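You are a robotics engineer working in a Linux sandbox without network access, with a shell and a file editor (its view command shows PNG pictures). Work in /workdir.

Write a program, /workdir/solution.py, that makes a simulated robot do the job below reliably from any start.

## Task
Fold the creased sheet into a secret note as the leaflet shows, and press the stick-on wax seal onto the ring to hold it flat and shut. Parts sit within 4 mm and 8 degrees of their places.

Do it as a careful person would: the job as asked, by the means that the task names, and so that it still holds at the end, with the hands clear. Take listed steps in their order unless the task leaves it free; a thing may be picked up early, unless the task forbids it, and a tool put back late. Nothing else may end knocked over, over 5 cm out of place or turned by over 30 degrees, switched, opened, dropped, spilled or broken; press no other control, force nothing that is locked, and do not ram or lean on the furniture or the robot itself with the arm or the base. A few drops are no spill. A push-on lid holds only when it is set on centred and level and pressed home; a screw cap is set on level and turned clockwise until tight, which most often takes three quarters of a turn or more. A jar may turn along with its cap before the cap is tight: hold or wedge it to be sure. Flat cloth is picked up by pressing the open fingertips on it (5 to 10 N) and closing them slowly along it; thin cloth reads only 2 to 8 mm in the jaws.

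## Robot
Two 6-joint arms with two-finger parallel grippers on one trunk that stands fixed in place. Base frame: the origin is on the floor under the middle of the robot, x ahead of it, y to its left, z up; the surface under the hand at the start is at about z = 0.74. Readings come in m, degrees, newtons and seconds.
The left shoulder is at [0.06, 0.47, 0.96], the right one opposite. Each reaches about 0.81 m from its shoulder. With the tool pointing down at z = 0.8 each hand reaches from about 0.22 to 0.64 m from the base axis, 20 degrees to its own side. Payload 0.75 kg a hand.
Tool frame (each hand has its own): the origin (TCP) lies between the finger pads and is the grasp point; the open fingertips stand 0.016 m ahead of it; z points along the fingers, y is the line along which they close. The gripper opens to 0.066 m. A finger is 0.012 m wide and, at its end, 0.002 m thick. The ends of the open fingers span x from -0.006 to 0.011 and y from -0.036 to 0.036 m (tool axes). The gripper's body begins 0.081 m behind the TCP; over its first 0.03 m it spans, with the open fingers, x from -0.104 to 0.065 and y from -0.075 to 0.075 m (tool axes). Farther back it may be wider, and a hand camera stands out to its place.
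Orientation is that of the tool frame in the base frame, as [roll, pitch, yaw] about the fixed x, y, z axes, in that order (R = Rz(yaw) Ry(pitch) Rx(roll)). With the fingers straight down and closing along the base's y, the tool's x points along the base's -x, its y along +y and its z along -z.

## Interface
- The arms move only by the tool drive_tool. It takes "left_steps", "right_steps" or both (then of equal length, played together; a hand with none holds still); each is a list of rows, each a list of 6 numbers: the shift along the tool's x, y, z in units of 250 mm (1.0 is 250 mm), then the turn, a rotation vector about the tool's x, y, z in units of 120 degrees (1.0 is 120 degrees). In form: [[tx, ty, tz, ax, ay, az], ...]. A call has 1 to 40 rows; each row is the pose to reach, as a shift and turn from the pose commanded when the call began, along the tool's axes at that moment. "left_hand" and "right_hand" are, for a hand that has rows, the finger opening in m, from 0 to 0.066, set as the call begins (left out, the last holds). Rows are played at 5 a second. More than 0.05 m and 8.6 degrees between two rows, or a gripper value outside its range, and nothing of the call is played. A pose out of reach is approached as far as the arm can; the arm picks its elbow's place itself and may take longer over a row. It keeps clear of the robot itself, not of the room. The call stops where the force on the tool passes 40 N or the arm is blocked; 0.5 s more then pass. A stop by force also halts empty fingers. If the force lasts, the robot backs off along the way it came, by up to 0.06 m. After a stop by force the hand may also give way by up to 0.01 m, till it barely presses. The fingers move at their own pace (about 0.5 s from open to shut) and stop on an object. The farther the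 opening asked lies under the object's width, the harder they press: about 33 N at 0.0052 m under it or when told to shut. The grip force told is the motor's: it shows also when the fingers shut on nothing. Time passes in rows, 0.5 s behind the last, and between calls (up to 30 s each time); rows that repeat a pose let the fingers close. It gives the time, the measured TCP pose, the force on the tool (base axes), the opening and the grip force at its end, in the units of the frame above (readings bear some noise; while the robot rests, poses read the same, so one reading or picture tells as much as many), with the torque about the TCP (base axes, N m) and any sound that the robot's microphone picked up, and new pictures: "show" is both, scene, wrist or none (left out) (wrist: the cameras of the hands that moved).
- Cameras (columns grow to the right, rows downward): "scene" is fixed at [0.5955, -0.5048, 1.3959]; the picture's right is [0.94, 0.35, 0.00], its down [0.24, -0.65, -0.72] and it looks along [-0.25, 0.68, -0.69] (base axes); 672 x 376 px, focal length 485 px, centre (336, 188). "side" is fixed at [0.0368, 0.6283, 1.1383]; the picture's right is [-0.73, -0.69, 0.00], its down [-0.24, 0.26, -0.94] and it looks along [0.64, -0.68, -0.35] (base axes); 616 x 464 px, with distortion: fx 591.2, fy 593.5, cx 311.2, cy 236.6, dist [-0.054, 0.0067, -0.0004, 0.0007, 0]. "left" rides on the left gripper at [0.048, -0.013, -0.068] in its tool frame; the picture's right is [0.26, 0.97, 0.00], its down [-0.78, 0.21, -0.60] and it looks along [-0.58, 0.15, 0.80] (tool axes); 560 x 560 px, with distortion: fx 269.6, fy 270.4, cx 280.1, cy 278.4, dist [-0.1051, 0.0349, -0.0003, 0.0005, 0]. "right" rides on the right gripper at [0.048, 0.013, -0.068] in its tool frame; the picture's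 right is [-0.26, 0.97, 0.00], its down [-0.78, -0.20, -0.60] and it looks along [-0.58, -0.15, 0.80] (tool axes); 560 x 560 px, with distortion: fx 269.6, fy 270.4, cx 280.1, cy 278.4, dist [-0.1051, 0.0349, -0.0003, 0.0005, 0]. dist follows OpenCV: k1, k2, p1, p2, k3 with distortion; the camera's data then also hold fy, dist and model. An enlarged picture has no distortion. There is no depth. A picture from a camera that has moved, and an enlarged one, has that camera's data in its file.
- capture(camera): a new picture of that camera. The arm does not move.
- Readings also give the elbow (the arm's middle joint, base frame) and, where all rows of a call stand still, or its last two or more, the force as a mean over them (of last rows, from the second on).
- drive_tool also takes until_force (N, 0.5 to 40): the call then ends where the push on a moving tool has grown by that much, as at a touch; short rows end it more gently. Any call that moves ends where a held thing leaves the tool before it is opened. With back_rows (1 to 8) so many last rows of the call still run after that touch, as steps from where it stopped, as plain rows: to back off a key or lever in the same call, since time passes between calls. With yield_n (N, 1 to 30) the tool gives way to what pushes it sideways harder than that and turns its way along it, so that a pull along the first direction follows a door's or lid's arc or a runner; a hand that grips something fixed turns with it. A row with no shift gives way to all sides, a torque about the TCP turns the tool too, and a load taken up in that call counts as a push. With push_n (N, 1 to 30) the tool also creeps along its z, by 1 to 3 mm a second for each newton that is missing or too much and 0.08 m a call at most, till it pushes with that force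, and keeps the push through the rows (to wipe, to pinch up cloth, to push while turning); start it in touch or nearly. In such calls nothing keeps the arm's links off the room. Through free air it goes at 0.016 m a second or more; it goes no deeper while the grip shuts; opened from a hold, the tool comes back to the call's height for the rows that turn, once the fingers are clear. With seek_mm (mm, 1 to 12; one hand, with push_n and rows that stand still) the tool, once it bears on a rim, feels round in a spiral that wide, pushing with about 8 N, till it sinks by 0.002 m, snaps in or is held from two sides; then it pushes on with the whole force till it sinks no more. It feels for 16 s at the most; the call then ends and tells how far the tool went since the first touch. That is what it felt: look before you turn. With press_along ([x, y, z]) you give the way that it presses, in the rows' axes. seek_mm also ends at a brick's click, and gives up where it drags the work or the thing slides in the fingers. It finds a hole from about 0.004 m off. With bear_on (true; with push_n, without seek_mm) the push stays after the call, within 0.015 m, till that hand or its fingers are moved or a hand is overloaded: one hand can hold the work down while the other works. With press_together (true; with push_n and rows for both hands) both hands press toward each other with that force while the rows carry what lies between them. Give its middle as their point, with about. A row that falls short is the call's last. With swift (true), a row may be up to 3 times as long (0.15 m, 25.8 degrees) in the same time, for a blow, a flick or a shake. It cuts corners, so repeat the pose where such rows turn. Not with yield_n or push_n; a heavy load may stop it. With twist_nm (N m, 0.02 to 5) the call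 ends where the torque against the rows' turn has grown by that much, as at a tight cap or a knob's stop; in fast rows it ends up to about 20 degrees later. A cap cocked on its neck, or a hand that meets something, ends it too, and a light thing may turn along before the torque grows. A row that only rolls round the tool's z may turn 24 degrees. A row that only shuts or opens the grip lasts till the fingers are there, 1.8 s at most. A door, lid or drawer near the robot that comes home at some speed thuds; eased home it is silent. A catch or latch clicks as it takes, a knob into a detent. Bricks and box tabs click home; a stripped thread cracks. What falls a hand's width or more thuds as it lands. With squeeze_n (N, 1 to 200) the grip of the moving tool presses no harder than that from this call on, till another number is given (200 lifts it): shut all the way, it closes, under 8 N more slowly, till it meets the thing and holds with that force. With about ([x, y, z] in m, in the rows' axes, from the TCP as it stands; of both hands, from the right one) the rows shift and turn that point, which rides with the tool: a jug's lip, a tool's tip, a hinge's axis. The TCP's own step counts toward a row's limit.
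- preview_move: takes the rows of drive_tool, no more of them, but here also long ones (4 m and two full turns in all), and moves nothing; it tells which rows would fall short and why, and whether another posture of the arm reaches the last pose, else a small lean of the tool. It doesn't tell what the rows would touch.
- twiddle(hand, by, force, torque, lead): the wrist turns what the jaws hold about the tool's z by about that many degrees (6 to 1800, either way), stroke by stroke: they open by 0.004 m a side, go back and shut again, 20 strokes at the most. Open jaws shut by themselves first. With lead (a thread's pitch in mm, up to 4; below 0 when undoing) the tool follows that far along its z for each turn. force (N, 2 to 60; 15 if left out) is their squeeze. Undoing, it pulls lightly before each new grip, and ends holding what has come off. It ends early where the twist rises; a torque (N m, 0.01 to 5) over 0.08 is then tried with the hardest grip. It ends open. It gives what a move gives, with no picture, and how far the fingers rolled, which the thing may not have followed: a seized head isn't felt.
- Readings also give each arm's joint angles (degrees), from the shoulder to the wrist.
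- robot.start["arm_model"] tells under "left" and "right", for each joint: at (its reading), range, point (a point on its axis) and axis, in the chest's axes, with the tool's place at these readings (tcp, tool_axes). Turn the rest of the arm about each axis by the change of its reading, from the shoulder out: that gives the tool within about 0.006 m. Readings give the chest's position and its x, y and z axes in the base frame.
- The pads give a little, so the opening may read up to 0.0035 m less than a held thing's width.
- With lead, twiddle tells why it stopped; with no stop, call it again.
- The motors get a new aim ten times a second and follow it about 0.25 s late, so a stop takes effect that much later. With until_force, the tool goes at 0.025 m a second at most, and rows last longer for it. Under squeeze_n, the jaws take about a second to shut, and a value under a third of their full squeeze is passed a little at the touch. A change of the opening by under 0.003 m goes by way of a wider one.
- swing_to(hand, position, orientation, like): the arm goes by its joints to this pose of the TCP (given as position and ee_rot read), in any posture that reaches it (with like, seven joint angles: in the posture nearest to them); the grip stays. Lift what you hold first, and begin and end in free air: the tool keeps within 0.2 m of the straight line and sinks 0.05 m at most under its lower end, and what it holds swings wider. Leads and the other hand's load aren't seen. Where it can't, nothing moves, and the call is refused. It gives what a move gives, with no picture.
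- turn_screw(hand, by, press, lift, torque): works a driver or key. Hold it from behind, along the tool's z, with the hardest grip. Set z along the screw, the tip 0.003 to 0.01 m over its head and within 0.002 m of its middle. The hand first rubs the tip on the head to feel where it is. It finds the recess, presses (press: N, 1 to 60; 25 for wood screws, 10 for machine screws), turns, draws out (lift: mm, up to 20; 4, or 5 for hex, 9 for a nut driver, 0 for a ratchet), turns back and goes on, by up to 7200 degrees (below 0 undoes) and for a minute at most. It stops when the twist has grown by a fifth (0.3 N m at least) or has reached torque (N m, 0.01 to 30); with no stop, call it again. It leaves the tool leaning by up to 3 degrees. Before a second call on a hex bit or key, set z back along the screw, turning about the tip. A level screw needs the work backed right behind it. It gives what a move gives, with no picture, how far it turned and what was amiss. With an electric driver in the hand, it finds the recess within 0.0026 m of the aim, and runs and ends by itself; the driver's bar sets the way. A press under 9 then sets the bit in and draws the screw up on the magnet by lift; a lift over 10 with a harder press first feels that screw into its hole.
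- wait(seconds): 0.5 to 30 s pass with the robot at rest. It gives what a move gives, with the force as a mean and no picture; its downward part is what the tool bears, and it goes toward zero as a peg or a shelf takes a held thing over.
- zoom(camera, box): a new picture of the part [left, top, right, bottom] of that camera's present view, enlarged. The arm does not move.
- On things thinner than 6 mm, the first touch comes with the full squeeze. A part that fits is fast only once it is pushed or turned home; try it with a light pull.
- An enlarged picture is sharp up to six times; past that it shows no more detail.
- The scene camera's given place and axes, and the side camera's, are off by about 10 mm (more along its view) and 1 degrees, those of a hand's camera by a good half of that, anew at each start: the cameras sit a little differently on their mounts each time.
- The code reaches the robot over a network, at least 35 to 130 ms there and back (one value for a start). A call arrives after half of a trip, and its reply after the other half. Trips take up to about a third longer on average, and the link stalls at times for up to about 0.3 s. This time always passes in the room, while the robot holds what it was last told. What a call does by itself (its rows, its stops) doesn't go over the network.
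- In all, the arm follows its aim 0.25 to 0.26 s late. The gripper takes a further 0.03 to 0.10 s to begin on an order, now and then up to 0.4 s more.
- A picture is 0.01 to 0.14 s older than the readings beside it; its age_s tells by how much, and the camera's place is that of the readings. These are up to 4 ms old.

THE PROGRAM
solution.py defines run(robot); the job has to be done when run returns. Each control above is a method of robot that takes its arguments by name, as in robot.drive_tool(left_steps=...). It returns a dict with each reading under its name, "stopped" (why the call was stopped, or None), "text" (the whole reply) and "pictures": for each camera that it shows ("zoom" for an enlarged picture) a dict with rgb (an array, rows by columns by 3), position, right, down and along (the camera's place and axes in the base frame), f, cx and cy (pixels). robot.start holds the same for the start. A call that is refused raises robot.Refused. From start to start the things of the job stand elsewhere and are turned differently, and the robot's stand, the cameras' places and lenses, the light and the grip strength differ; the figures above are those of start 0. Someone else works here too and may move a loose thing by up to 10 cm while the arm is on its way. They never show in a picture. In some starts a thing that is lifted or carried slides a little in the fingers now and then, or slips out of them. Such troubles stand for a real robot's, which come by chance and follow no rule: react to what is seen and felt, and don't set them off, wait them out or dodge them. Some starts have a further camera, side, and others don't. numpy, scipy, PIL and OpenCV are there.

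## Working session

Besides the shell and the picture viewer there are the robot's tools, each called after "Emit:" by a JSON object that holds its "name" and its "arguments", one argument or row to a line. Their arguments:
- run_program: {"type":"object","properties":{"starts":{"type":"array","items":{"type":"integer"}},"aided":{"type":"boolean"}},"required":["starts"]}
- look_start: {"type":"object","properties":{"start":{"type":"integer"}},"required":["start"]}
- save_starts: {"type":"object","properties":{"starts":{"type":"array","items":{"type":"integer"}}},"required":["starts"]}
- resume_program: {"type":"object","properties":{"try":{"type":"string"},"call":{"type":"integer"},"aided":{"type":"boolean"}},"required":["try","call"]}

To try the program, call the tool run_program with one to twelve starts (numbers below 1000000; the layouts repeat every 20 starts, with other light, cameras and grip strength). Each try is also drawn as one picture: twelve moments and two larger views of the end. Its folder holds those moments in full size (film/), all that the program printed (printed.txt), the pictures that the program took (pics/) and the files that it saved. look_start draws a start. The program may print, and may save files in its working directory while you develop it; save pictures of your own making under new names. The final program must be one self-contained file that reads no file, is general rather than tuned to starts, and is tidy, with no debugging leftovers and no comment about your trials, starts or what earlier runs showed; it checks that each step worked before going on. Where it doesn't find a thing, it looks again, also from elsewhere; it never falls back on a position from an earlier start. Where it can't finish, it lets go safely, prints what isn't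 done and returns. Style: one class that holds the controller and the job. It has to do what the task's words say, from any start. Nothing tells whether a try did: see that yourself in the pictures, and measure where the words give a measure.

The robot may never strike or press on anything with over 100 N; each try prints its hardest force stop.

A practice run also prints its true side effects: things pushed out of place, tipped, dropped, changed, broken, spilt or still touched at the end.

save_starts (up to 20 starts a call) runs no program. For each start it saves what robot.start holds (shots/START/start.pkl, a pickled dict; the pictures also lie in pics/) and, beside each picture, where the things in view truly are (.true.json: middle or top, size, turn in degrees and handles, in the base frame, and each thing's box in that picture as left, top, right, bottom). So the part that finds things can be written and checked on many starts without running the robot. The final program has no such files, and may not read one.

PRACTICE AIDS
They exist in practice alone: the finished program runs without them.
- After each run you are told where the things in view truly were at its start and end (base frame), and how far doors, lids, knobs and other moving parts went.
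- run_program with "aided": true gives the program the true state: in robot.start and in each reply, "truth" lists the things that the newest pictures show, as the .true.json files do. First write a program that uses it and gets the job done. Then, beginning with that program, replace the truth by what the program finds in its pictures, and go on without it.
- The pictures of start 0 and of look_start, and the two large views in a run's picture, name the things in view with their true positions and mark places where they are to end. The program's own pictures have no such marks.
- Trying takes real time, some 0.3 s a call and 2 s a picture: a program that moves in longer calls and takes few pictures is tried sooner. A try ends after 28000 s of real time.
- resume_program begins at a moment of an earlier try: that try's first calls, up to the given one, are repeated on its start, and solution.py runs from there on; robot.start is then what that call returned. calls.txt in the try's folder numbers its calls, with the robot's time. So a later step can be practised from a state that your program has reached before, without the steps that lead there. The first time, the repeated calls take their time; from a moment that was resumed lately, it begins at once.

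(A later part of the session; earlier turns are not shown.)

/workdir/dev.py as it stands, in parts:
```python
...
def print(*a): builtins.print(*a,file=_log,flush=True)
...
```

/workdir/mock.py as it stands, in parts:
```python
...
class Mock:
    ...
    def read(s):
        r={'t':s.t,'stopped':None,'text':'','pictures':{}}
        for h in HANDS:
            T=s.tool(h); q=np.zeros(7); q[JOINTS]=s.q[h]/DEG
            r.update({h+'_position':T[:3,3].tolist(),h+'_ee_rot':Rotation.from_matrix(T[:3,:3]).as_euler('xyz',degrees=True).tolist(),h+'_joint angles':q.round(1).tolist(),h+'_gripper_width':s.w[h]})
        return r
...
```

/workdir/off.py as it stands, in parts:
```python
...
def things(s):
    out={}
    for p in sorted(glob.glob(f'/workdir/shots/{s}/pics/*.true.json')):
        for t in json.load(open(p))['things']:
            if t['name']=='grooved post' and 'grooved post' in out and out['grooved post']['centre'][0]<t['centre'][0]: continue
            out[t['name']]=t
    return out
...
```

Emit:
{"name": "run_program", "arguments": {
  "starts": [100,101,102,104,105,106,109,110,113,114,115,116],
  "aided": true
}}

```text
start 100: the program ran to its end; ended at 983 s after 476 calls; force stops 0; side effects: none; picture: runs/050_start100/film.png
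truly, at the start (base frame, m): creased sheet middle [0.486, 0.108, 0.74], turned 97.0 degrees; stick-on wax seal middle [0.503, -0.147, 0.787], turned -65.0 degrees; creased sheet hem middle [0.414, 0.099, 0.749], turned to 19.9 degrees (shut 180.0, open 0.0); creased sheet right corner middle [0.563, 0.236, 0.751], turned to -16.0 degrees (shut -180.0, open 0.0); grooved post middle [0.38, -0.365, 0.785], turned 180.0 degrees; seal holder middle [0.531, -0.133, 0.762], turned -65.0 degrees; grooved post middle [0.315, -0.365, 0.785], turned 0.0 degrees; creased sheet front flap middle [0.561, 0.117, 0.75], turned to 17.8 degrees (shut 180.0, open 0.0); grooved post middle [0.38, -0.43, 0.785], turned -90.0 degrees; grooved post middle [0.315, -0.43, 0.785], turned -90.0 degrees; post box roof middle [0.51, -0.395, 0.765], turned -90.0 degrees; leaflet middle [0.728, 0.113, 0.873], turned -86.0 degrees; creased sheet left corner middle [0.592, 0.003, 0.751], turned to -16.0 degrees (shut -180.0, open 0.0)
truly, at the end (base frame, m): creased sheet middle [0.343, 0.022, 0.74], turned 3.0 degrees; stick-on wax seal middle [0.344, 0.004, 0.744], turned 3.0 degrees; grooved post middle [0.315, -0.365, 0.785], turned 0.0 degrees; grooved post middle [0.38, -0.365, 0.785], turned 180.0 degrees; grooved post middle [0.315, -0.43, 0.785], turned -90.0 degrees; grooved post middle [0.38, -0.43, 0.785], turned -90.0 degrees; post box roof middle [0.51, -0.395, 0.765], turned -90.0 degrees; creased sheet hem middle [0.342, 0.041, 0.742], turned to 180.0 degrees (shut 180.0, open 0.0); seal holder middle [0.531, -0.134, 0.762], turned -65.0 degrees; post box base middle [0.435, -0.57, 0.75], turned -90.0 degrees; creased sheet front flap middle [0.344, 0.007, 0.741], turned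 to 180.0 degrees (shut 180.0, open 0.0); creased sheet left corner middle [0.249, -0.003, 0.741], turned to -179.9 degrees (shut -180.0, open 0.0); creased sheet right corner middle [0.44, 0.006, 0.741], turned to -179.9 degrees (shut -180.0, open 0.0)
truly, parts that move: creased sheet hem turns from 180 (shut) to 0 (open) degrees: 19.9 at the start, 19.1 to 180.1 on the way, 180 at the end; creased sheet right corner turns from -180 (shut) to 0 (open) degrees: -16 at the start, -180.1 to -16 on the way, -179.9 at the end; creased sheet front flap turns from 180 (shut) to 0 (open) degrees: 17.8 at the start, 16.9 to 180.1 on the way, 180 at the end; creased sheet left corner turns from -180 (shut) to 0 (open) degrees: -16 at the start, -180.1 to -16 on the way, -179.9 at the end

start 101: the program ran to its end; ended at 879 s after 426 calls; force stops 0; side effects: none; picture: runs/050_start101/film.png
truly, at the start (base frame, m): creased sheet middle [0.404, 0.055, 0.74], turned -58.0 degrees; stick-on wax seal middle [0.388, -0.222, 0.787], turned -105.0 degrees; seal holder middle [0.418, -0.23, 0.762], turned -105.0 degrees; creased sheet right corner middle [0.388, -0.094, 0.751], turned to -16.0 degrees (shut -180.0, open 0.0); creased sheet front flap middle [0.34, 0.015, 0.75], turned to 17.8 degrees (shut 180.0, open 0.0); creased sheet left corner middle [0.263, 0.105, 0.751], turned to -16.0 degrees (shut -180.0, open 0.0); creased sheet hem middle [0.465, 0.093, 0.749], turned to 19.9 degrees (shut 180.0, open 0.0); grooved post middle [0.33, -0.465, 0.785], turned 180.0 degrees; grooved post middle [0.265, -0.465, 0.785], turned 0.0 degrees; grooved post middle [0.33, -0.53, 0.785], turned -90.0 degrees; post box roof middle [0.46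, -0.495, 0.765], turned -90.0 degrees; leaflet middle [0.681, -0.048, 0.873], turned -98.0 degrees; grooved post middle [0.265, -0.53, 0.785], turned -90.0 degrees
truly, at the end (base frame, m): creased sheet middle [0.362, 0.027, 0.74], turned -1.0 degrees; stick-on wax seal middle [0.362, 0.008, 0.744], turned -1.0 degrees; grooved post middle [0.33, -0.465, 0.785], turned 180.0 degrees; seal holder middle [0.418, -0.23, 0.762], turned -105.0 degrees; grooved post middle [0.265, -0.465, 0.785], turned 0.0 degrees; grooved post middle [0.33, -0.53, 0.785], turned -90.0 degrees; grooved post middle [0.265, -0.53, 0.785], turned -90.0 degrees; post box roof middle [0.46, -0.495, 0.765], turned -90.0 degrees; creased sheet hem middle [0.363, 0.046, 0.742], turned to 180.0 degrees (shut 180.0, open 0.0); creased sheet front flap middle [0.362, 0.012, 0.741], turned to 180.0 degrees (shut 180.0, open 0.0); creased sheet left corner middle [0.267, 0.008, 0.741], turned to -179.8 degrees (shut -180.0, open 0.0); creased sheet right corner middle [0.458, 0.005, 0.741], turned to -179.8 degrees (shut -180.0, open 0.0); post box base middle [0.385, -0.67, 0.75], turned -90.0 degrees
truly, parts that move: creased sheet right corner turns from -180 (shut) to 0 (open) degrees: -16 at the start, -180.1 to -16 on the way, -179.8 at the end; creased sheet front flap turns from 180 (shut) to 0 (open) degrees: 17.8 at the start, 17.8 to 180.1 on the way, 180 at the end; creased sheet left corner turns from -180 (shut) to 0 (open) degrees: -16 at the start, -180.1 to -16 on the way, -179.8 at the end; creased sheet hem turns from 180 (shut) to 0 (open) degrees: 19.9 at the start, 18.9 to 180.1 on the way, 180 at the end

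start 102: the program ran to its end; ended at 874 s after 441 calls; force stops 0; side effects: none; picture: runs/050_start102/film.png
truly, at the start (base frame, m): creased sheet middle [0.408, 0.105, 0.74], turned -143.0 degrees; stick-on wax seal middle [0.411, -0.096, 0.787], turned -121.0 degrees; creased sheet left corner middle [0.447, 0.25, 0.751], turned to -16.0 degrees (shut -180.0, open 0.0); creased sheet front flap middle [0.363, 0.166, 0.75], turned to 17.8 degrees (shut 180.0, open 0.0); seal holder middle [0.438, -0.113, 0.762], turned -121.0 degrees; grooved post middle [0.315, -0.315, 0.785], turned 0.0 degrees; grooved post middle [0.38, -0.315, 0.785], turned 180.0 degrees; creased sheet right corner middle [0.258, 0.11, 0.751], turned to -16.0 degrees (shut -180.0, open 0.0); creased sheet hem middle [0.451, 0.048, 0.749], turned to 19.9 degrees (shut 180.0, open 0.0); grooved post middle [0.315, -0.38, 0.785], turned -90.0 degrees; grooved post middle [0.38, -0.38, 0.785], turned -90.0 degrees
truly, at the end (base frame, m): creased sheet middle [0.359, 0.023, 0.74], turned 5.0 degrees; stick-on wax seal middle [0.36, 0.005, 0.744], turned 5.0 degrees; grooved post middle [0.315, -0.315, 0.785], turned 0.0 degrees; grooved post middle [0.38, -0.315, 0.785], turned 180.0 degrees; grooved post middle [0.315, -0.38, 0.785], turned -90.0 degrees; grooved post middle [0.38, -0.38, 0.785], turned -90.0 degrees; post box roof middle [0.51, -0.345, 0.765], turned -90.0 degrees; seal holder middle [0.438, -0.112, 0.762], turned -121.0 degrees; post box base middle [0.435, -0.52, 0.75], turned -90.0 degrees; creased sheet hem middle [0.358, 0.042, 0.742], turned to 180.0 degrees (shut 180.0, open 0.0); creased sheet front flap middle [0.361,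 0.008, 0.741], turned to 180.0 degrees (shut 180.0, open 0.0); creased sheet left corner middle [0.266, -0.005, 0.741], turned to -179.9 degrees (shut -180.0, open 0.0); creased sheet right corner middle [0.456, 0.011, 0.741], turned to -179.9 degrees (shut -180.0, open 0.0); slotted wall middle [0.328, -0.705, 0.783], turned -90.0 degrees; plywood wall middle [0.366, -0.705, 0.783], turned -90.0 degrees; plywood wall middle [0.404, -0.705, 0.783], turned -90.0 degrees
truly, parts that move: creased sheet left corner turns from -180 (shut) to 0 (open) degrees: -16 at the start, -180.1 to -16 on the way, -179.9 at the end; creased sheet front flap turns from 180 (shut) to 0 (open) degrees: 17.8 at the start, 17.8 to 180.1 on the way, 180 at the end; creased sheet right corner turns from -180 (shut) to 0 (open) degrees: -16 at the start, -180.1 to -16 on the way, -179.9 at the end; creased sheet hem turns from 180 (shut) to 0 (open) degrees: 19.9 at the start, 19.5 to 180.1 on the way, 180 at the end

start 104: the program ran to its end; ended at 918 s after 463 calls; force stops 0; side effects: none; picture: runs/050_start104/film.png
truly, at the start (base frame, m): creased sheet middle [0.398, 0.09, 0.74], turned -115.0 degrees; stick-on wax seal middle [0.441, -0.123, 0.787], turned -107.0 degrees; creased sheet front flap middle [0.329, 0.123, 0.75], turned to 17.8 degrees (shut 180.0, open 0.0); creased sheet right corner middle [0.264, 0.024, 0.751], turned to -16.0 degrees (shut -180.0, open 0.0); creased sheet left corner middle [0.364, 0.236, 0.751], turned to -16.0 degrees (shut -180.0, open 0.0); seal holder middle [0.471, -0.132, 0.762], turned -107.0 degrees; creased sheet hem middle [0.463, 0.06, 0.749], turned to 19.9 degrees (shut 180.0, open 0.0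); grooved post middle [0.33, -0.415, 0.785], turned 180.0 degrees; grooved post middle [0.265, -0.415, 0.785], turned 0.0 degrees; grooved post middle [0.33, -0.48, 0.785], turned -90.0 degrees; grooved post middle [0.265, -0.48, 0.785], turned -90.0 degrees; leaflet middle [0.685, 0.013, 0.873], turned -78.0 degrees; post box roof middle [0.46, -0.445, 0.765], turned -90.0 degrees
truly, at the end (base frame, m): creased sheet middle [0.334, 0.022, 0.74], turned -3.0 degrees; stick-on wax seal middle [0.334, 0.005, 0.744], turned -3.0 degrees; grooved post middle [0.33, -0.415, 0.785], turned 180.0 degrees; grooved post middle [0.265, -0.415, 0.785], turned 0.0 degrees; grooved post middle [0.33, -0.48, 0.785], turned -90.0 degrees; grooved post middle [0.265, -0.48, 0.785], turned -90.0 degrees; post box roof middle [0.46, -0.445, 0.765], turned -90.0 degrees; seal holder middle [0.471, -0.131, 0.762], turned -107.0 degrees; creased sheet hem middle [0.335, 0.041, 0.742], turned to 180.0 degrees (shut 180.0, open 0.0); creased sheet front flap middle [0.333, 0.008, 0.741], turned to 180.0 degrees (shut 180.0, open 0.0); creased sheet left corner middle [0.237, 0.007, 0.741], turned to -179.8 degrees (shut -180.0, open 0.0); post box base middle [0.385, -0.62, 0.75], turned -90.0 degrees; creased sheet right corner middle [0.429, -0.002, 0.741], turned to -179.8 degrees (shut -180.0, open 0.0)
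truly, parts that move: creased sheet front flap turns from 180 (shut) to 0 (open) degrees: 17.8 at the start, 17.8 to 180.1 on the way, 180 at the end; creased sheet right corner turns from -180 (shut) to 0 (open) degrees: -16 at the start, -180.1 to -16 on the way, -179.8 at the end; creased sheet left corner turns from -180 (shut) to 0 (open) degrees: -16 at the start, -180.1 to -16 on the way, -179.8 at the end; creased sheet hem turns from 180 (shut) to 0 (open) degrees: 19.9 at the start, 16.9 to 180.1 on the way, 180 at the end

start 105: the program ran to its end; ended at 841 s after 410 calls; force stops 0; side effects: none; picture: runs/050_start105/film.png
truly, at the start (base frame, m): creased sheet middle [0.427, 0.241, 0.74], turned -71.0 degrees; stick-on wax seal middle [0.382, -0.127, 0.787], turned -119.0 degrees; creased sheet hem middle [0.495, 0.265, 0.749], turned to 19.9 degrees (shut 180.0, open 0.0); creased sheet front flap middle [0.356, 0.216, 0.75], turned to 17.8 degrees (shut 180.0, open 0.0); creased sheet left corner middle [0.301, 0.321, 0.751], turned to -16.0 degrees (shut -180.0, open 0.0); creased sheet right corner middle [0.379, 0.1, 0.751], turned to -16.0 degrees (shut -180.0, open 0.0); seal holder middle [0.409, -0.142, 0.762], turned -119.0 degrees; grooved post middle [0.265, -0.315, 0.785], turned 0.0 degrees; grooved post middle [0.33, -0.315, 0.785], turned 180.0 degrees; leaflet middle [0.668, -0.014, 0.873], turned -99.0 degrees
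truly, at the end (base frame, m): creased sheet middle [0.353, 0.027, 0.74], turned 2.0 degrees; stick-on wax seal middle [0.353, 0.01, 0.744], turned 2.0 degrees; grooved post middle [0.33, -0.315, 0.785], turned 180.0 degrees; grooved post middle [0.265, -0.315, 0.785], turned 0.0 degrees; grooved post middle [0.33, -0.38, 0.785], turned -90.0 degrees; grooved post middle [0.265, -0.38, 0.785], turned -90.0 degrees; post box roof middle [0.46, -0.345, 0.765], turned -90.0 degrees; seal holder middle [0.409, -0.142, 0.762], turned -119.0 degrees; post box base middle [0.385, -0.52, 0.75], turned -90.0 degrees; creased sheet hem middle [0.352, 0.046, 0.742], turned to 180.0 degrees (shut 180.0, open 0.0); creased sheet front flap middle [0.353, 0.013, 0.741], turned to 180.0 degrees (shut 180.0, open 0.0); creased sheet left corner middle [0.258, 0.004, 0.741], turned to -179.9 degrees (shut -180.0, open 0.0); creased sheet right corner middle [0.449, 0.011, 0.741], turned to -179.9 degrees (shut -180.0, open 0.0); plywood wall middle [0.316, -0.705, 0.783], turned -90.0 degrees; plywood wall middle [0.354, -0.705, 0.783], turned -90.0 degrees; slotted wall middle [0.278, -0.705, 0.783], turned -90.0 degrees
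truly, parts that move: creased sheet hem turns from 180 (shut) to 0 (open) degrees: 19.9 at the start, 19 to 180.1 on the way, 180 at the end; creased sheet front flap turns from 180 (shut) to 0 (open) degrees: 17.8 at the start, 17.8 to 180.1 on the way, 180 at the end; creased sheet left corner turns from -180 (shut) to 0 (open) degrees: -16 at the start, -180.1 to -16 on the way, -179.9 at the end; creased sheet right corner turns from -180 (shut) to 0 (open) degrees: -16 at the start, -180.1 to -16 on the way, -179.9 at the end

start 106: the program ran to its end; ended at 1111 s after 555 calls; force stops 0; side effects: none; picture: runs/050_start106/film.png
truly, at the start (base frame, m): creased sheet middle [0.41, 0.028, 0.74], turned -90.0 degrees; stick-on wax seal middle [0.438, -0.18, 0.787], turned -73.0 degrees; seal holder middle [0.468, -0.171, 0.762], turned -73.0 degrees; grooved post middle [0.33, -0.365, 0.785], turned 180.0 degrees; grooved post middle [0.265, -0.365, 0.785], turned 0.0 degrees; creased sheet front flap middle [0.334, 0.028, 0.75], turned to 17.8 degrees (shut 180.0, open 0.0); creased sheet left corner middle [0.317, 0.145, 0.751], turned to -16.0 degrees (shut -180.0, open 0.0); creased sheet right corner middle [0.318, -0.089, 0.751], turned to -16.0 degrees (shut -180.0, open 0.0); grooved post middle [0.33, -0.43, 0.785], turned -90.0 degrees; post box roof middle [0.46, -0.395, 0.765], turned -90.0 degrees; creased sheet hem middle [0.482, 0.028, 0.749], turned to 19.9 degrees (shut 180.0, open 0.0); grooved post middle [0.265, -0.43, 0.785], turned -90.0 degrees; leaflet middle [0.634, 0.121, 0.873], turned -81.0 degrees; post box base middle [0.385, -0.57, 0.75], turned -90.0 degrees
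truly, at the end (base frame, m): creased sheet middle [0.334, 0.013, 0.74], turned -2.0 degrees; stick-on wax seal middle [0.333, -0.004, 0.744], turned -2.0 degrees; grooved post middle [0.33, -0.365, 0.785], turned 180.0 degrees; grooved post middle [0.265, -0.365, 0.785], turned 0.0 degrees; grooved post middle [0.33, -0.43, 0.785], turned -90.0 degrees; grooved post middle [0.265, -0.43, 0.785], turned -90.0 degrees; post box roof middle [0.46, -0.395, 0.765], turned -90.0 degrees; seal holder middle [0.468, -0.171, 0.762], turned -73.0 degrees; post box base middle [0.385, -0.57, 0.75], turned -90.0 degrees; creased sheet hem middle [0.335, 0.032, 0.742], turned to 180.0 degrees (shut 180.0, open 0.0); creased sheet front flap middle [0.334, -0.001, 0.741], turned to 180.0 degrees (shut 180.0, open 0.0); leaflet middle [0.634, 0.121, 0.873], turned -81.0 degrees; creased sheet left corner middle [0.238, -0.003, 0.741], turned to -179.8 degrees (shut -180.0, open 0.0); creased sheet right corner middle [0.429, -0.01, 0.741], turned to -179.8 degrees (shut -180.0, open 0.0)
truly, parts that move: creased sheet front flap turns from 180 (shut) to 0 (open) degrees: 17.8 at the start, 17.4 to 180.1 on the way, 180 at the end; creased sheet left corner turns from -180 (shut) to 0 (open) degrees: -16 at the start, -180.1 to -16 on the way, -179.8 at the end; creased sheet right corner turns from -180 (shut) to 0 (open) degrees: -16 at the start, -180.1 to -16 on the way, -179.8 at the end; creased sheet hem turns from 180 (shut) to 0 (open) degrees: 19.9 at the start, 19.5 to 180.1 on the way, 180 at the end

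start 109: the program ran to its end; ended at 891 s after 433 calls; force stops 0; side effects: none; picture: runs/050_start109/film.png
truly, at the start (base frame, m): creased sheet middle [0.424, 0.106, 0.74], turned -24.0 degrees; stick-on wax seal middle [0.434, -0.175, 0.787], turned -71.0 degrees; seal holder middle [0.464, -0.165, 0.762], turned -71.0 degrees; creased sheet front flap middle [0.392, 0.036, 0.75], turned to 17.8 degrees (shut 180.0, open 0.0); creased sheet right corner middle [0.492, -0.027, 0.751], turned to -16.0 degrees (shut -180.0, open 0.0); creased sheet left corner middle [0.279, 0.069, 0.751], turned to -16.0 degrees (shut -180.0, open 0.0); grooved post middle [0.365, -0.365, 0.785], turned 0.0 degrees; grooved post middle [0.43, -0.365, 0.785], turned 180.0 degrees; creased sheet hem middle [0.453, 0.171, 0.749], turned to 19.9 degrees (shut 180.0, open 0.0); grooved post middle [0.365, -0.43, 0.785], turned -90.0 degrees; grooved post middle [0.43, -0.43, 0.785], turned -90.0 degrees; post box roof middle [0.56, -0.395, 0.765], turned -90.0 degrees
truly, at the end (base frame, m): creased sheet middle [0.393, 0.008, 0.74], turned -1.0 degrees; stick-on wax seal middle [0.392, -0.009, 0.744], turned -1.0 degrees; grooved post middle [0.365, -0.365, 0.785], turned 0.0 degrees; grooved post middle [0.43, -0.365, 0.785], turned 180.0 degrees; grooved post middle [0.365, -0.43, 0.785], turned -90.0 degrees; grooved post middle [0.43, -0.43, 0.785], turned -90.0 degrees; seal holder middle [0.464, -0.165, 0.762], turned -72.0 degrees; post box roof middle [0.56, -0.395, 0.765], turned -90.0 degrees; creased sheet left corner middle [0.297, -0.01, 0.741], turned to -180.0 degrees (shut -180.0, open 0.0); creased sheet hem middle [0.393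, 0.027, 0.742], turned to 180.1 degrees (shut 180.0, open 0.0); creased sheet front flap middle [0.393, -0.007, 0.741], turned to 179.9 degrees (shut 180.0, open 0.0); post box base middle [0.485, -0.57, 0.75], turned -90.0 degrees; creased sheet right corner middle [0.488, -0.015, 0.741], turned to -180.0 degrees (shut -180.0, open 0.0)
truly, parts that move: creased sheet front flap turns from 180 (shut) to 0 (open) degrees: 17.8 at the start, 17.8 to 180.1 on the way, 179.9 at the end; creased sheet right corner turns from -180 (shut) to 0 (open) degrees: -16 at the start, -180.1 to -16 on the way, -180 at the end; creased sheet left corner turns from -180 (shut) to 0 (open) degrees: -16 at the start, -180.1 to -16 on the way, -180 at the end; creased sheet hem turns from 180 (shut) to 0 (open) degrees: 19.9 at the start, 19.3 to 180.1 on the way, 180.1 at the end

start 110: the program ran to its end; ended at 893 s after 450 calls; force stops 0; side effects: none; picture: runs/050_start110/film.png
truly, at the start (base frame, m): creased sheet middle [0.455, 0.061, 0.74], turned -50.0 degrees; stick-on wax seal middle [0.352, -0.18, 0.787], turned -88.0 degrees; creased sheet left corner middle [0.308, 0.093, 0.751], turned to -16.0 degrees (shut -180.0, open 0.0); creased sheet front flap middle [0.396, 0.013, 0.75], turned to 17.8 degrees (shut 180.0, open 0.0); seal holder middle [0.383, -0.179, 0.762], turned -88.0 degrees; creased sheet hem middle [0.51, 0.107, 0.749], turned to 19.9 degrees (shut 180.0, open 0.0); creased sheet right corner middle [0.458, -0.088, 0.751], turned to -16.0 degrees (shut -180.0, open 0.0); grooved post middle [0.365, -0.465, 0.785], turned 0.0 degrees; grooved post middle [0.43, -0.465, 0.785], turned 180.0 degrees
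truly, at the end (base frame, m): creased sheet middle [0.415, -0.02, 0.74], turned 0.0 degrees; stick-on wax seal middle [0.415, -0.036, 0.744], turned 0.0 degrees; grooved post middle [0.365, -0.465, 0.785], turned 0.0 degrees; seal holder middle [0.383, -0.179, 0.762], turned -88.0 degrees; grooved post middle [0.43, -0.465, 0.785], turned 180.0 degrees; grooved post middle [0.365, -0.53, 0.785], turned -90.0 degrees; grooved post middle [0.43, -0.53, 0.785], turned -90.0 degrees; creased sheet left corner middle [0.319, -0.04, 0.741], turned to -180.0 degrees (shut -180.0, open 0.0); creased sheet front flap middle [0.415, -0.035, 0.741], turned to 179.9 degrees (shut 180.0, open 0.0); post box roof middle [0.56, -0.495, 0.765], turned -90.0 degrees; creased sheet hem middle [0.415, -0.001, 0.742], turned to 180.1 degrees (shut 180.0, open 0.0); creased sheet right corner middle [0.51, -0.04, 0.741], turned to -180.0 degrees (shut -180.0, open 0.0)
truly, parts that move: creased sheet left corner turns from -180 (shut) to 0 (open) degrees: -16 at the start, -180.1 to -16 on the way, -180 at the end; creased sheet front flap turns from 180 (shut) to 0 (open) degrees: 17.8 at the start, 17.8 to 180.1 on the way, 179.9 at the end; creased sheet hem turns from 180 (shut) to 0 (open) degrees: 19.9 at the start, 19.5 to 180.1 on the way, 180.1 at the end; creased sheet right corner turns from -180 (shut) to 0 (open) degrees: -16 at the start, -180.1 to -16 on the way, -180 at the end

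start 113: the program ran to its end; ended at 921 s after 457 calls; force stops 0; side effects: none; picture: runs/050_start113/film.png
truly, at the start (base frame, m): creased sheet middle [0.416, 0.124, 0.74], turned -102.0 degrees; stick-on wax seal middle [0.361, -0.112, 0.787], turned -108.0 degrees; seal holder middle [0.391, -0.122, 0.762], turned -108.0 degrees; creased sheet right corner middle [0.301, 0.029, 0.751], turned to -16.0 degrees (shut -180.0, open 0.0); creased sheet left corner middle [0.35, 0.258, 0.751], turned to -16.0 degrees (shut -180.0, open 0.0); creased sheet front flap middle [0.342, 0.14, 0.75], turned to 17.8 degrees (shut 180.0, open 0.0); creased sheet hem middle [0.487, 0.109, 0.749], turned to 19.9 degrees (shut 180.0, open 0.0); grooved post middle [0.33, -0.365, 0.785], turned 180.0 degrees; leaflet middle [0.671, 0.085, 0.873], turned -82.0 degrees; post box roof middle [0.46, -0.395, 0.765], turned -90.0 degrees; grooved post middle [0.33, -0.43, 0.785], turned -90.0 degrees
truly, at the end (base frame, m): creased sheet middle [0.34, 0.019, 0.74], turned -5.0 degrees; stick-on wax seal middle [0.339, 0.003, 0.744], turned -5.0 degrees; grooved post middle [0.33, -0.365, 0.785], turned 180.0 degrees; grooved post middle [0.265, -0.365, 0.785], turned 0.0 degrees; grooved post middle [0.33, -0.43, 0.785], turned -90.0 degrees; grooved post middle [0.265, -0.43, 0.785], turned -90.0 degrees; post box roof middle [0.46, -0.395, 0.765], turned -90.0 degrees; seal holder middle [0.391, -0.122, 0.762], turned -108.0 degrees; post box base middle [0.385, -0.57, 0.75], turned -90.0 degrees; creased sheet hem middle [0.342, 0.038, 0.742], turned to 180.1 degrees (shut 180.0, open 0.0); creased sheet front flap middle [0.339, 0.005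, 0.741], turned to 179.9 degrees (shut 180.0, open 0.0); creased sheet left corner middle [0.243, 0.008, 0.741], turned to -180.0 degrees (shut -180.0, open 0.0); creased sheet right corner middle [0.434, -0.01, 0.741], turned to -180.0 degrees (shut -180.0, open 0.0); leaflet middle [0.671, 0.085, 0.873], turned -82.0 degrees
truly, parts that move: creased sheet right corner turns from -180 (shut) to 0 (open) degrees: -16 at the start, -180.1 to -16 on the way, -180 at the end; creased sheet left corner turns from -180 (shut) to 0 (open) degrees: -16 at the start, -180.1 to -16 on the way, -180 at the end; creased sheet front flap turns from 180 (shut) to 0 (open) degrees: 17.8 at the start, 17.8 to 180.1 on the way, 179.9 at the end; creased sheet hem turns from 180 (shut) to 0 (open) degrees: 19.9 at the start, 19.3 to 180.1 on the way, 180.1 at the end

start 114: the program ran to its end; ended at 886 s after 442 calls; force stops 0; side effects: none; picture: runs/050_start114/film.png
truly, at the start (base frame, m): creased sheet middle [0.437, 0.124, 0.74], turned -96.0 degrees; stick-on wax seal middle [0.374, -0.123, 0.787], turned -99.0 degrees; seal holder middle [0.405, -0.128, 0.762], turned -99.0 degrees; creased sheet right corner middle [0.332, 0.017, 0.751], turned to -16.0 degrees (shut -180.0, open 0.0); creased sheet front flap middle [0.361, 0.132, 0.75], turned to 17.9 degrees (shut 180.0, open 0.0); creased sheet left corner middle [0.357, 0.251, 0.751], turned to -16.0 degrees (shut -180.0, open 0.0); grooved post middle [0.315, -0.365, 0.785], turned 0.0 degrees; grooved post middle [0.38, -0.365, 0.785], turned -180.0 degrees; leaflet middle [0.64, 0.04, 0.873], turned -97.0 degrees; creased sheet hem middle [0.508, 0.117, 0.749], turned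 to 20.0 degrees (shut 180.0, open 0.0); grooved post middle [0.315, -0.43, 0.785], turned -90.0 degrees; grooved post middle [0.38, -0.43, 0.785], turned -90.0 degrees; post box roof middle [0.51, -0.395, 0.765], turned -90.0 degrees
truly, at the end (base frame, m): creased sheet middle [0.345, 0.025, 0.74], turned 0.0 degrees; stick-on wax seal middle [0.345, 0.008, 0.744], turned 1.0 degrees; grooved post middle [0.315, -0.365, 0.785], turned 0.0 degrees; grooved post middle [0.38, -0.365, 0.785], turned -180.0 degrees; grooved post middle [0.315, -0.43, 0.785], turned -90.0 degrees; grooved post middle [0.38, -0.43, 0.785], turned -90.0 degrees; seal holder middle [0.405, -0.127, 0.762], turned -99.0 degrees; post box roof middle [0.51, -0.395, 0.765], turned -90.0 degrees; creased sheet hem middle [0.345, 0.044, 0.742], turned to 180.0 degrees (shut 180.0, open 0.0); post box base middle [0.435, -0.57, 0.75], turned -90.0 degrees; creased sheet front flap middle [0.345, 0.01, 0.741], turned to 180.0 degrees (shut 180.0, open 0.0); creased sheet left corner middle [0.25, 0.004, 0.741], turned to -179.9 degrees (shut -180.0, open 0.0); creased sheet right corner middle [0.441, 0.006, 0.741], turned to -179.9 degrees (shut -180.0, open 0.0); leaflet middle [0.64, 0.04, 0.873], turned -97.0 degrees
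truly, parts that move: creased sheet right corner turns from -180 (shut) to 0 (open) degrees: -16 at the start, -180.1 to -16 on the way, -179.9 at the end; creased sheet front flap turns from 180 (shut) to 0 (open) degrees: 17.9 at the start, 17.9 to 180.1 on the way, 180 at the end; creased sheet left corner turns from -180 (shut) to 0 (open) degrees: -16 at the start, -180.1 to -16 on the way, -179.9 at the end; creased sheet hem turns from 180 (shut) to 0 (open) degrees: 20 at the start, 14.3 to 180.1 on the way, 180 at the end

start 115: the program ran to its end; ended at 1003 s after 496 calls; force stops 0; side effects: none; picture: runs/050_start115/film.png
truly, at the start (base frame, m): creased sheet middle [0.408, 0.175, 0.74], turned 105.0 degrees; stick-on wax seal middle [0.382, -0.158, 0.787], turned -88.0 degrees; creased sheet right corner middle [0.467, 0.312, 0.751], turned to -16.0 degrees (shut -180.0, open 0.0); creased sheet front flap middle [0.481, 0.194, 0.75], turned to 17.8 degrees (shut 180.0, open 0.0); creased sheet hem middle [0.338, 0.156, 0.749], turned to 19.9 degrees (shut 180.0, open 0.0); creased sheet left corner middle [0.527, 0.085, 0.751], turned to -16.0 degrees (shut -180.0, open 0.0); seal holder middle [0.414, -0.157, 0.762], turned -88.0 degrees; grooved post middle [0.265, -0.365, 0.785], turned 0.0 degrees; grooved post middle [0.33, -0.365, 0.785], turned 180.0 degrees; leaflet middle [0.662, -0.042, 0.873], turned -86.0 degrees
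truly, at the end (base frame, m): creased sheet middle [0.339, 0.027, 0.74], turned 4.0 degrees; stick-on wax seal middle [0.34, 0.009, 0.744], turned 4.0 degrees; grooved post middle [0.33, -0.365, 0.785], turned 180.0 degrees; grooved post middle [0.265, -0.365, 0.785], turned 0.0 degrees; grooved post middle [0.33, -0.43, 0.785], turned -90.0 degrees; grooved post middle [0.265, -0.43, 0.785], turned -90.0 degrees; post box roof middle [0.46, -0.395, 0.765], turned -90.0 degrees; seal holder middle [0.414, -0.157, 0.762], turned -88.0 degrees; post box base middle [0.385, -0.57, 0.75], turned -90.0 degrees; creased sheet hem middle [0.338, 0.046, 0.742], turned to 180.0 degrees (shut 180.0, open 0.0); creased sheet front flap middle [0.34, 0.012, 0.741], turned to 180.0 degrees (shut 180.0, open 0.0); creased sheet left corner middle [0.245, 0.001, 0.741], turned to -179.9 degrees (shut -180.0, open 0.0); creased sheet right corner middle [0.436, 0.013, 0.741], turned to -179.9 degrees (shut -180.0, open 0.0)
truly, parts that move: creased sheet right corner turns from -180 (shut) to 0 (open) degrees: -16 at the start, -180.1 to -16 on the way, -179.9 at the end; creased sheet front flap turns from 180 (shut) to 0 (open) degrees: 17.8 at the start, 16.9 to 180.1 on the way, 180 at the end; creased sheet hem turns from 180 (shut) to 0 (open) degrees: 19.9 at the start, 19.4 to 180.1 on the way, 180 at the end; creased sheet left corner turns from -180 (shut) to 0 (open) degrees: -16 at the start, -180.1 to -16 on the way, -179.9 at the end

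start 116: the program ran to its end; ended at 1038 s after 541 calls; force stops 0; side effects: none; picture: runs/050_start116/film.png
truly, at the start (base frame, m): creased sheet middle [0.364, 0.035, 0.74], turned -91.0 degrees; stick-on wax seal middle [0.319, -0.23, 0.787], turned -114.0 degrees; seal holder middle [0.348, -0.243, 0.762], turned -114.0 degrees; creased sheet right corner middle [0.269, -0.08, 0.751], turned to -16.0 degrees (shut -180.0, open 0.0); creased sheet front flap middle [0.289, 0.037, 0.75], turned to 17.8 degrees (shut 180.0, open 0.0); creased sheet left corner middle [0.274, 0.155, 0.751], turned to -16.0 degrees (shut -180.0, open 0.0); grooved post middle [0.33, -0.465, 0.785], turned -180.0 degrees; grooved post middle [0.265, -0.465, 0.785], turned 0.0 degrees; creased sheet hem middle [0.436, 0.034, 0.749], turned to 19.9 degrees (shut 180.0, open 0.0); leaflet middle [0.614, -0.008, 0.873], turned -79.0 degrees; grooved post middle [0.33, -0.53, 0.785], turned -90.0 degrees; post box roof middle [0.46, -0.495, 0.765], turned -90.0 degrees; grooved post middle [0.265, -0.53, 0.785], turned -90.0 degrees
truly, at the end (base frame, m): creased sheet middle [0.33, -0.036, 0.74], turned 4.0 degrees; stick-on wax seal middle [0.332, -0.054, 0.744], turned 4.0 degrees; seal holder middle [0.348, -0.243, 0.762], turned -114.0 degrees; grooved post middle [0.33, -0.465, 0.785], turned -180.0 degrees; grooved post middle [0.265, -0.465, 0.785], turned 0.0 degrees; grooved post middle [0.33, -0.53, 0.785], turned -90.0 degrees; grooved post middle [0.265, -0.53, 0.785], turned -90.0 degrees; post box roof middle [0.46, -0.495, 0.765], turned -90.0 degrees; creased sheet front flap middle [0.331, -0.051, 0.741], turned to 180.0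 degrees (shut 180.0, open 0.0); creased sheet left corner middle [0.236, -0.062, 0.741], turned to -179.8 degrees (shut -180.0, open 0.0); creased sheet right corner middle [0.426, -0.05, 0.741], turned to -179.8 degrees (shut -180.0, open 0.0); creased sheet hem middle [0.329, -0.017, 0.742], turned to 180.0 degrees (shut 180.0, open 0.0); post box base middle [0.385, -0.67, 0.75], turned -90.0 degrees; leaflet middle [0.614, -0.008, 0.873], turned -79.0 degrees
truly, parts that move: creased sheet right corner turns from -180 (shut) to 0 (open) degrees: -16 at the start, -180.1 to -15.9 on the way, -179.8 at the end; creased sheet front flap turns from 180 (shut) to 0 (open) degrees: 17.8 at the start, 16.8 to 180.1 on the way, 180 at the end; creased sheet left corner turns from -180 (shut) to 0 (open) degrees: -16 at the start, -180.1 to -16 on the way, -179.8 at the end; creased sheet hem turns from 180 (shut) to 0 (open) degrees: 19.9 at the start, 19.5 to 180.1 on the way, 180 at the end
```

```bash
cd /workdir && cat > sum.sh <<'E'
#!/bin/bash
n=${1:-$(ls -d runs/* | tail -1 | cut -c6-8)}; for d in runs/${n}_*; do echo "== $d"; grep '!!\|Not done\|END\|Trace\|seal_note True' $d/log.txt | cut -c1-${2:-170} | head -14; done
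python3 - $n <<'P'
import glob,re,sys
for d in sorted(glob.glob('runs/%s_*'%sys.argv[1])):
    L=open(d+'/log.txt').read().split('\n'); out=[]
    for i,l in enumerate(L):
        m=re.match(r't\d+ fold (\d) \| T (\d+) (\d+) (\d+) (\d+)',l)
        if m and 'confirm' in L[i-1] and 'bring' in L[i-2]:
            k=int(m[1]); b=re.search(r'T (\d+) (\d+) (\d+) (\d+)',L[i-2])
            if b and int(b[k+1])>65:
                c=L[i-1].split(); dd=[float(x) for x in re.search(r'\[(.*)\]',L[i-1])[1].split()]
                out.append('%d:%s(%.1f,%.1f)->%s%s'%(k,c[2],dd[0],dd[1],m[k+2],'!!' if int(m[k+2])<150 else ''))
    print(d[9:],' '.join(out),'| picks',sum('pick_seal' in l for l in L),'checks',sum('check_grasp' in l for l in L))
P
E
chmod +x sum.sh; ./sum.sh
```

```text
== runs/050_start100
t979 seal_note True miss 0.8 | TS [0.344, 0.004, 0.744] 3.0 2 | T 180 180 180 180 (343 22 3)
END t983 | T 180 180 180 180 (343 22 3) | TS [0.344, 0.004, 0.744] 3.0 2 real 941
== runs/050_start101
t875 seal_note True miss 0.7 | TS [0.362, 0.008, 0.744] -1.0 2 | T 180 180 180 180 (362 27 -1)
END t879 | T 180 180 180 180 (362 27 -1) | TS [0.362, 0.008, 0.744] -1.0 2 real 832
== runs/050_start102
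t870 seal_note True miss 1.0 | TS [0.36, 0.005, 0.744] 5.0 2 | T 180 180 180 180 (359 23 5)
END t874 | T 180 180 180 180 (359 23 5) | TS [0.36, 0.005, 0.744] 5.0 2 real 886
== runs/050_start104
t914 seal_note True miss 1.4 | TS [0.334, 0.005, 0.744] -3.0 0 | T 180 180 180 180 (334 22 -3)
END t918 | T 180 180 180 180 (334 22 -3) | TS [0.334, 0.005, 0.744] -3.0 0 real 912
== runs/050_start105
t837 seal_note True miss 1.3 | TS [0.353, 0.01, 0.744] 2.0 0 | T 180 180 180 180 (353 27 2)
END t841 | T 180 180 180 180 (353 27 2) | TS [0.353, 0.01, 0.744] 2.0 0 real 798
== runs/050_start106
!! t142 glide RuntimeError('the left hand was stopped: out of reach') | T 18 16 16 20 (421 24 -91) ["left hand out of reach, approached as far as the arm can: row 2 (row 
t1106 seal_note True miss 1.1 | TS [0.333, -0.004, 0.744] -2.0 0 | T 180 180 180 180 (334 13 -2)
END t1111 | T 180 180 180 180 (334 13 -2) | TS [0.333, -0.004, 0.744] -2.0 0 real 962
== runs/050_start109
t887 seal_note True miss 1.2 | TS [0.392, -0.009, 0.744] -1.0 2 | T 180 180 180 180 (393 8 -1)
END t891 | T 180 180 180 180 (393 8 -1) | TS [0.392, -0.009, 0.744] -1.0 2 real 789
== runs/050_start110
t888 seal_note True miss 2.2 | TS [0.415, -0.036, 0.744] 0.0 1 | T 180 180 180 180 (415 -20 0)
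END t892 | T 180 180 180 180 (415 -20 0) | TS [0.415, -0.036, 0.744] 0.0 1 real 803
== runs/050_start113
t917 seal_note True miss 2.4 | TS [0.339, 0.003, 0.744] -5.0 1 | T 180 180 180 180 (340 19 -5)
END t921 | T 180 180 180 180 (340 19 -5) | TS [0.339, 0.003, 0.744] -5.0 1 real 848
== runs/050_start114
!! t187 bear RuntimeError('the left hand was stopped: out of reach') | T 80 16 16 19 (359 136 -1) ["left hand out of reach, approached as far as the arm can: row 3 (row 3
t882 seal_note True miss 1.5 | TS [0.345, 0.008, 0.744] 1.0 2 | T 180 180 180 180 (345 25 0)
END t886 | T 180 180 180 180 (345 25 0) | TS [0.345, 0.008, 0.744] 1.0 2 real 796
== runs/050_start115
t998 seal_note True miss 0.5 | TS [0.34, 0.009, 0.744] 4.0 2 | T 180 180 180 180 (339 27 4)
END t1003 | T 180 180 180 180 (339 27 4) | TS [0.34, 0.009, 0.744] 4.0 2 real 850
== runs/050_start116
!! t481 bear RuntimeError('the left hand was stopped: out of reach') | T 180 180 16 20 (363 -32 2) ["left hand out of reach, approached as far as the arm can: row 3 (row 
t1034 seal_note True miss 1.2 | TS [0.332, -0.054, 0.744] 4.0 0 | T 180 180 180 180 (330 -36 4)
END t1038 | T 180 180 180 180 (330 -36 4) | TS [0.332, -0.054, 0.744] 4.0 0 real 992
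start100 0:78/0(0.5,-0.1)->175 1:157/6(0.3,2.8)->162 2:116/0(0.6,0.6)->162 3:74/4(-1.3,-0.4)->171 | picks 1 checks 3
start101 0:91/4(-0.7,-1.2)->175 1:155/1(1.6,5.4)->162 2:138/0(0.5,2.8)->162 3:85/5(0.3,1.8)->171 | picks 1 checks 5
start102 0:125/4(0.0,-1.0)->175 1:83/0(0.2,3.3)->162 2:74/0(2.1,2.3)->162 3:80/0(1.5,2.4)->171 | picks 1 checks 3
start104 0:95/2(0.3,-1.0)->175 1:149/0(1.0,2.7)->162 2:121/0(-0.4,1.4)->162 3:100/11(-1.2,1.8)->171 | picks 1 checks 3
start105 0:85/0(-1.1,-1.0)->175 1:108/2(1.5,3.2)->162 2:120/1(1.1,3.2)->162 3:66/2(2.3,3.3)->171 | picks 1 checks 3
start106 0:130/55(0.0,0.0)->175 1:117/1(1.3,4.5)->108!! 1:104/1(0.8,2.5)->162 2:111/6(1.0,2.8)->162 3:85/11(-0.9,0.6)->171 | picks 1 checks 3
start109 0:71/0(0.3,-1.1)->175 1:108/0(0.2,2.4)->162 2:137/0(1.5,3.1)->162 3:60/4(1.0,2.3)->171 | picks 1 checks 3
start110 0:128/9(-0.3,-0.7)->175 1:73/0(2.4,2.9)->162 2:79/0(2.0,1.6)->162 3:61/0(0.6,-0.3)->171 | picks 1 checks 3
start113 0:67/0(-0.9,-0.6)->175 1:71/0(1.0,1.0)->162 2:109/0(1.5,2.6)->162 3:98/5(0.2,3.7)->171 | picks 1 checks 3
start114 0:74/0(0.6,-1.4)->175 1:156/0(1.1,4.3)->162 2:120/0(0.2,1.2)->162 3:93/22(0.0,0.0)->171 | picks 1 checks 3
start115 0:86/0(0.1,-1.6)->175 1:67/0(0.9,2.8)->162 2:137/2(0.8,2.8)->162 3:106/0(2.9,3.5)->171 | picks 1 checks 3
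start116 0:76/4(0.4,-1.8)->175 2:45/1(0.4,3.3)->162 3:89/20(0.0,0.0)->171 | picks 1 checks 3
```

```bash
cd /workdir && cp core.py old/core_run050.py && python3 - <<'E'
exec(open('off.py').read())
import re
for d in sorted(glob.glob('runs/04[45]_*')+glob.glob('runs/050_*')):
    s=int(d.split('start')[1]); T=things(s%20); L=open(d+'/log.txt').read()
    c=[tuple(map(float,m)) for m in re.findall(r'calibrate.*T .*\((-?\d+) (-?\d+) (-?\d+)\)',L)]
    se=[eval(m) for m in re.findall(r'find_seal.*TS (\[.*\])',L)][:2]
    a=[np.hypot(*(np.array(x[:2])-np.array(T['creased sheet']['centre'][:2])*1e3)) for x in c]
    b=[np.hypot(*(np.array(x[:2])-T['stick-on wax seal']['centre'][:2]))*1e3 for x in se] if 'stick-on wax seal' in T else []
    print(s,np.round(a),np.round(b),end=' | ')
E
echo; grep -h "out of reach" runs/050_*/log.txt | cut -c1-330; grep -B4 "out of reach" runs/050_start114/log.txt | cut -c1-150; grep -B3 -A12 "out of reach" runs/050_start106/log.txt | grep -v confirm | cut -c1-150
```

```text
61 [0. 0.] [0. 0.] | 62 [0. 0.] [0. 0.] | 65 [1. 1.] [0. 0.] | 66 [0. 0.] [0. 0.] | 69 [0. 0.] [0. 0.] | 70 [0. 0.] [0. 0.] | 71 [0. 0.] [0. 0.] | 73 [0. 0.] [0. 0.] | 74 [0. 0.] [0. 0.] | 76 [0. 0.] [0. 0.] | 78 [0. 0.] [0. 0.] | 79 [0. 0.] [1.] | 80 [0. 0.] [0. 0.] | 83 [0. 0.] [0. 0.] | 84 [1. 1.] [1. 1.] | 87 [0. 0.] [0. 0.] | 88 [0. 0.] [0. 0.] | 91 [0. 0.] [0. 0.] | 92 [0. 0.] [0. 0.] | 95 [0. 0.] [1. 1.] | 96 [0. 0.] [0. 0.] | 97 [0. 0.] [0. 0.] | 98 [0. 0.] [1. 1.] | 99 [0. 0.] [1. 1.] | 100 [0. 0.] [0. 0.] | 101 [0. 0.] [0. 0.] | 102 [0. 0.] [0. 0.] | 104 [1. 1.] [1. 1.] | 105 [0. 0.] [0. 0.] | 106 [0. 0.] [0. 0.] | 109 [0. 0.] [0. 0.] | 110 [0. 0.] [0. 0.] | 113 [0. 0.] [0. 0.] | 114 [0. 0.] [0. 0.] | 115 [0. 0.] [0. 0.] | 116 [0. 0.] [0. 0.] | 
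!! t142 glide RuntimeError('the left hand was stopped: out of reach') | T 18 16 16 20 (421 24 -91) ["left hand out of reach, approached as far as the arm can: row 2 (row 2: the arm would meet the robot's body; short by 0.009 m and 0.0 degrees)"]
!! t187 bear RuntimeError('the left hand was stopped: out of reach') | T 80 16 16 19 (359 136 -1) ["left hand out of reach, approached as far as the arm can: row 3 (row 3: the arm would meet the robot's body; short by 0.004 m and 1.0 degrees)"]
!! t481 bear RuntimeError('the left hand was stopped: out of reach') | T 180 180 16 20 (363 -32 2) ["left hand out of reach, approached as far as the arm can: row 3 (row 3: the arm would meet the robot's body; short by 0.003 m and 0.0 degrees)"]
t159 fold 0 | T 80 16 16 19 (359 135 -1)
  views [('153/7', [79.0, 16.0, 16.0, 20.0]), ('136/23', [80.0, 14.0, 14.0, 20.0]), ('148/3', [80.0, 15.0, 16.0, 20.0])]
t176 locate 148/3 E [80. 14. 16. 19.] [362. 129.  -1.] | T 80 16 16 19 (359 136 -1)
  confirm left 129/44 sur -1 d [0. 0. 0.]
!! t187 bear RuntimeError('the left hand was stopped: out of reach') | T 80 16 16 19 (359 136 -1) ["left hand out of reach, approached as far as the a
t133 locate 128/0 E [18. 16. 16. 20.] [425.  31. -90.] | T 18 16 16 20 (421 24 -91)
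t133 plan_turn left fold 0 skew -0 [424.7  30.7 -89.6] -> [350.  50.  -0.] 
!! t142 glide RuntimeError('the left hand was stopped: out of reach') | T 18 16 16 20 (421 24 -91) ["left hand out of reach, approached as far as the 
t158 locate 133/0 E [18. 16. 16. 20.] [424.  31. -90.] | T 18 16 16 20 (421 24 -91)
t158 plan_turn right fold 0 skew -0 [470.  -62.  -89.6] -> [374.  50.  -0.] 
t186 drag [470.  -62.  -89.6] | T 18 16 16 21 (427 7 -85)
t186 turn_sheet [374.  50.   0.] -> [469.8 -62.2 -89.7] fold None | T 18 16 16 21 (427 7 -85)
  new lay, surprise 65 178/0 E [18. 16. 16. 20.] [431.  14. -84.] | T 18 16 16 21 (427 7 -85)
t198 locate 178/0 E [18. 16. 16. 20.] [431.  14. -84.] | T 18 16 16 21 (427 7 -85)
t198 plan_turn right fold 0 skew -0 [431.2  13.7 -83.9] -> [374.  50.   0.] 
t232 turn_sheet [374.  50.   0.] -> [374.  50.   0.] fold 0 | T 48 16 16 20 (372 69 -3)
  views [('152/0', [48.0, 16.0, 16.0, 21.0]), ('164/0', [49.0, 16.0, 17.0, 20.0]), ('150/0', [49.0, 16.0, 17.0, 20.0])]
t256 locate 150/0 E [49. 16. 17. 20.] [375.  73.  -2.] | T 48 16 16 20 (372 69 -3)
```

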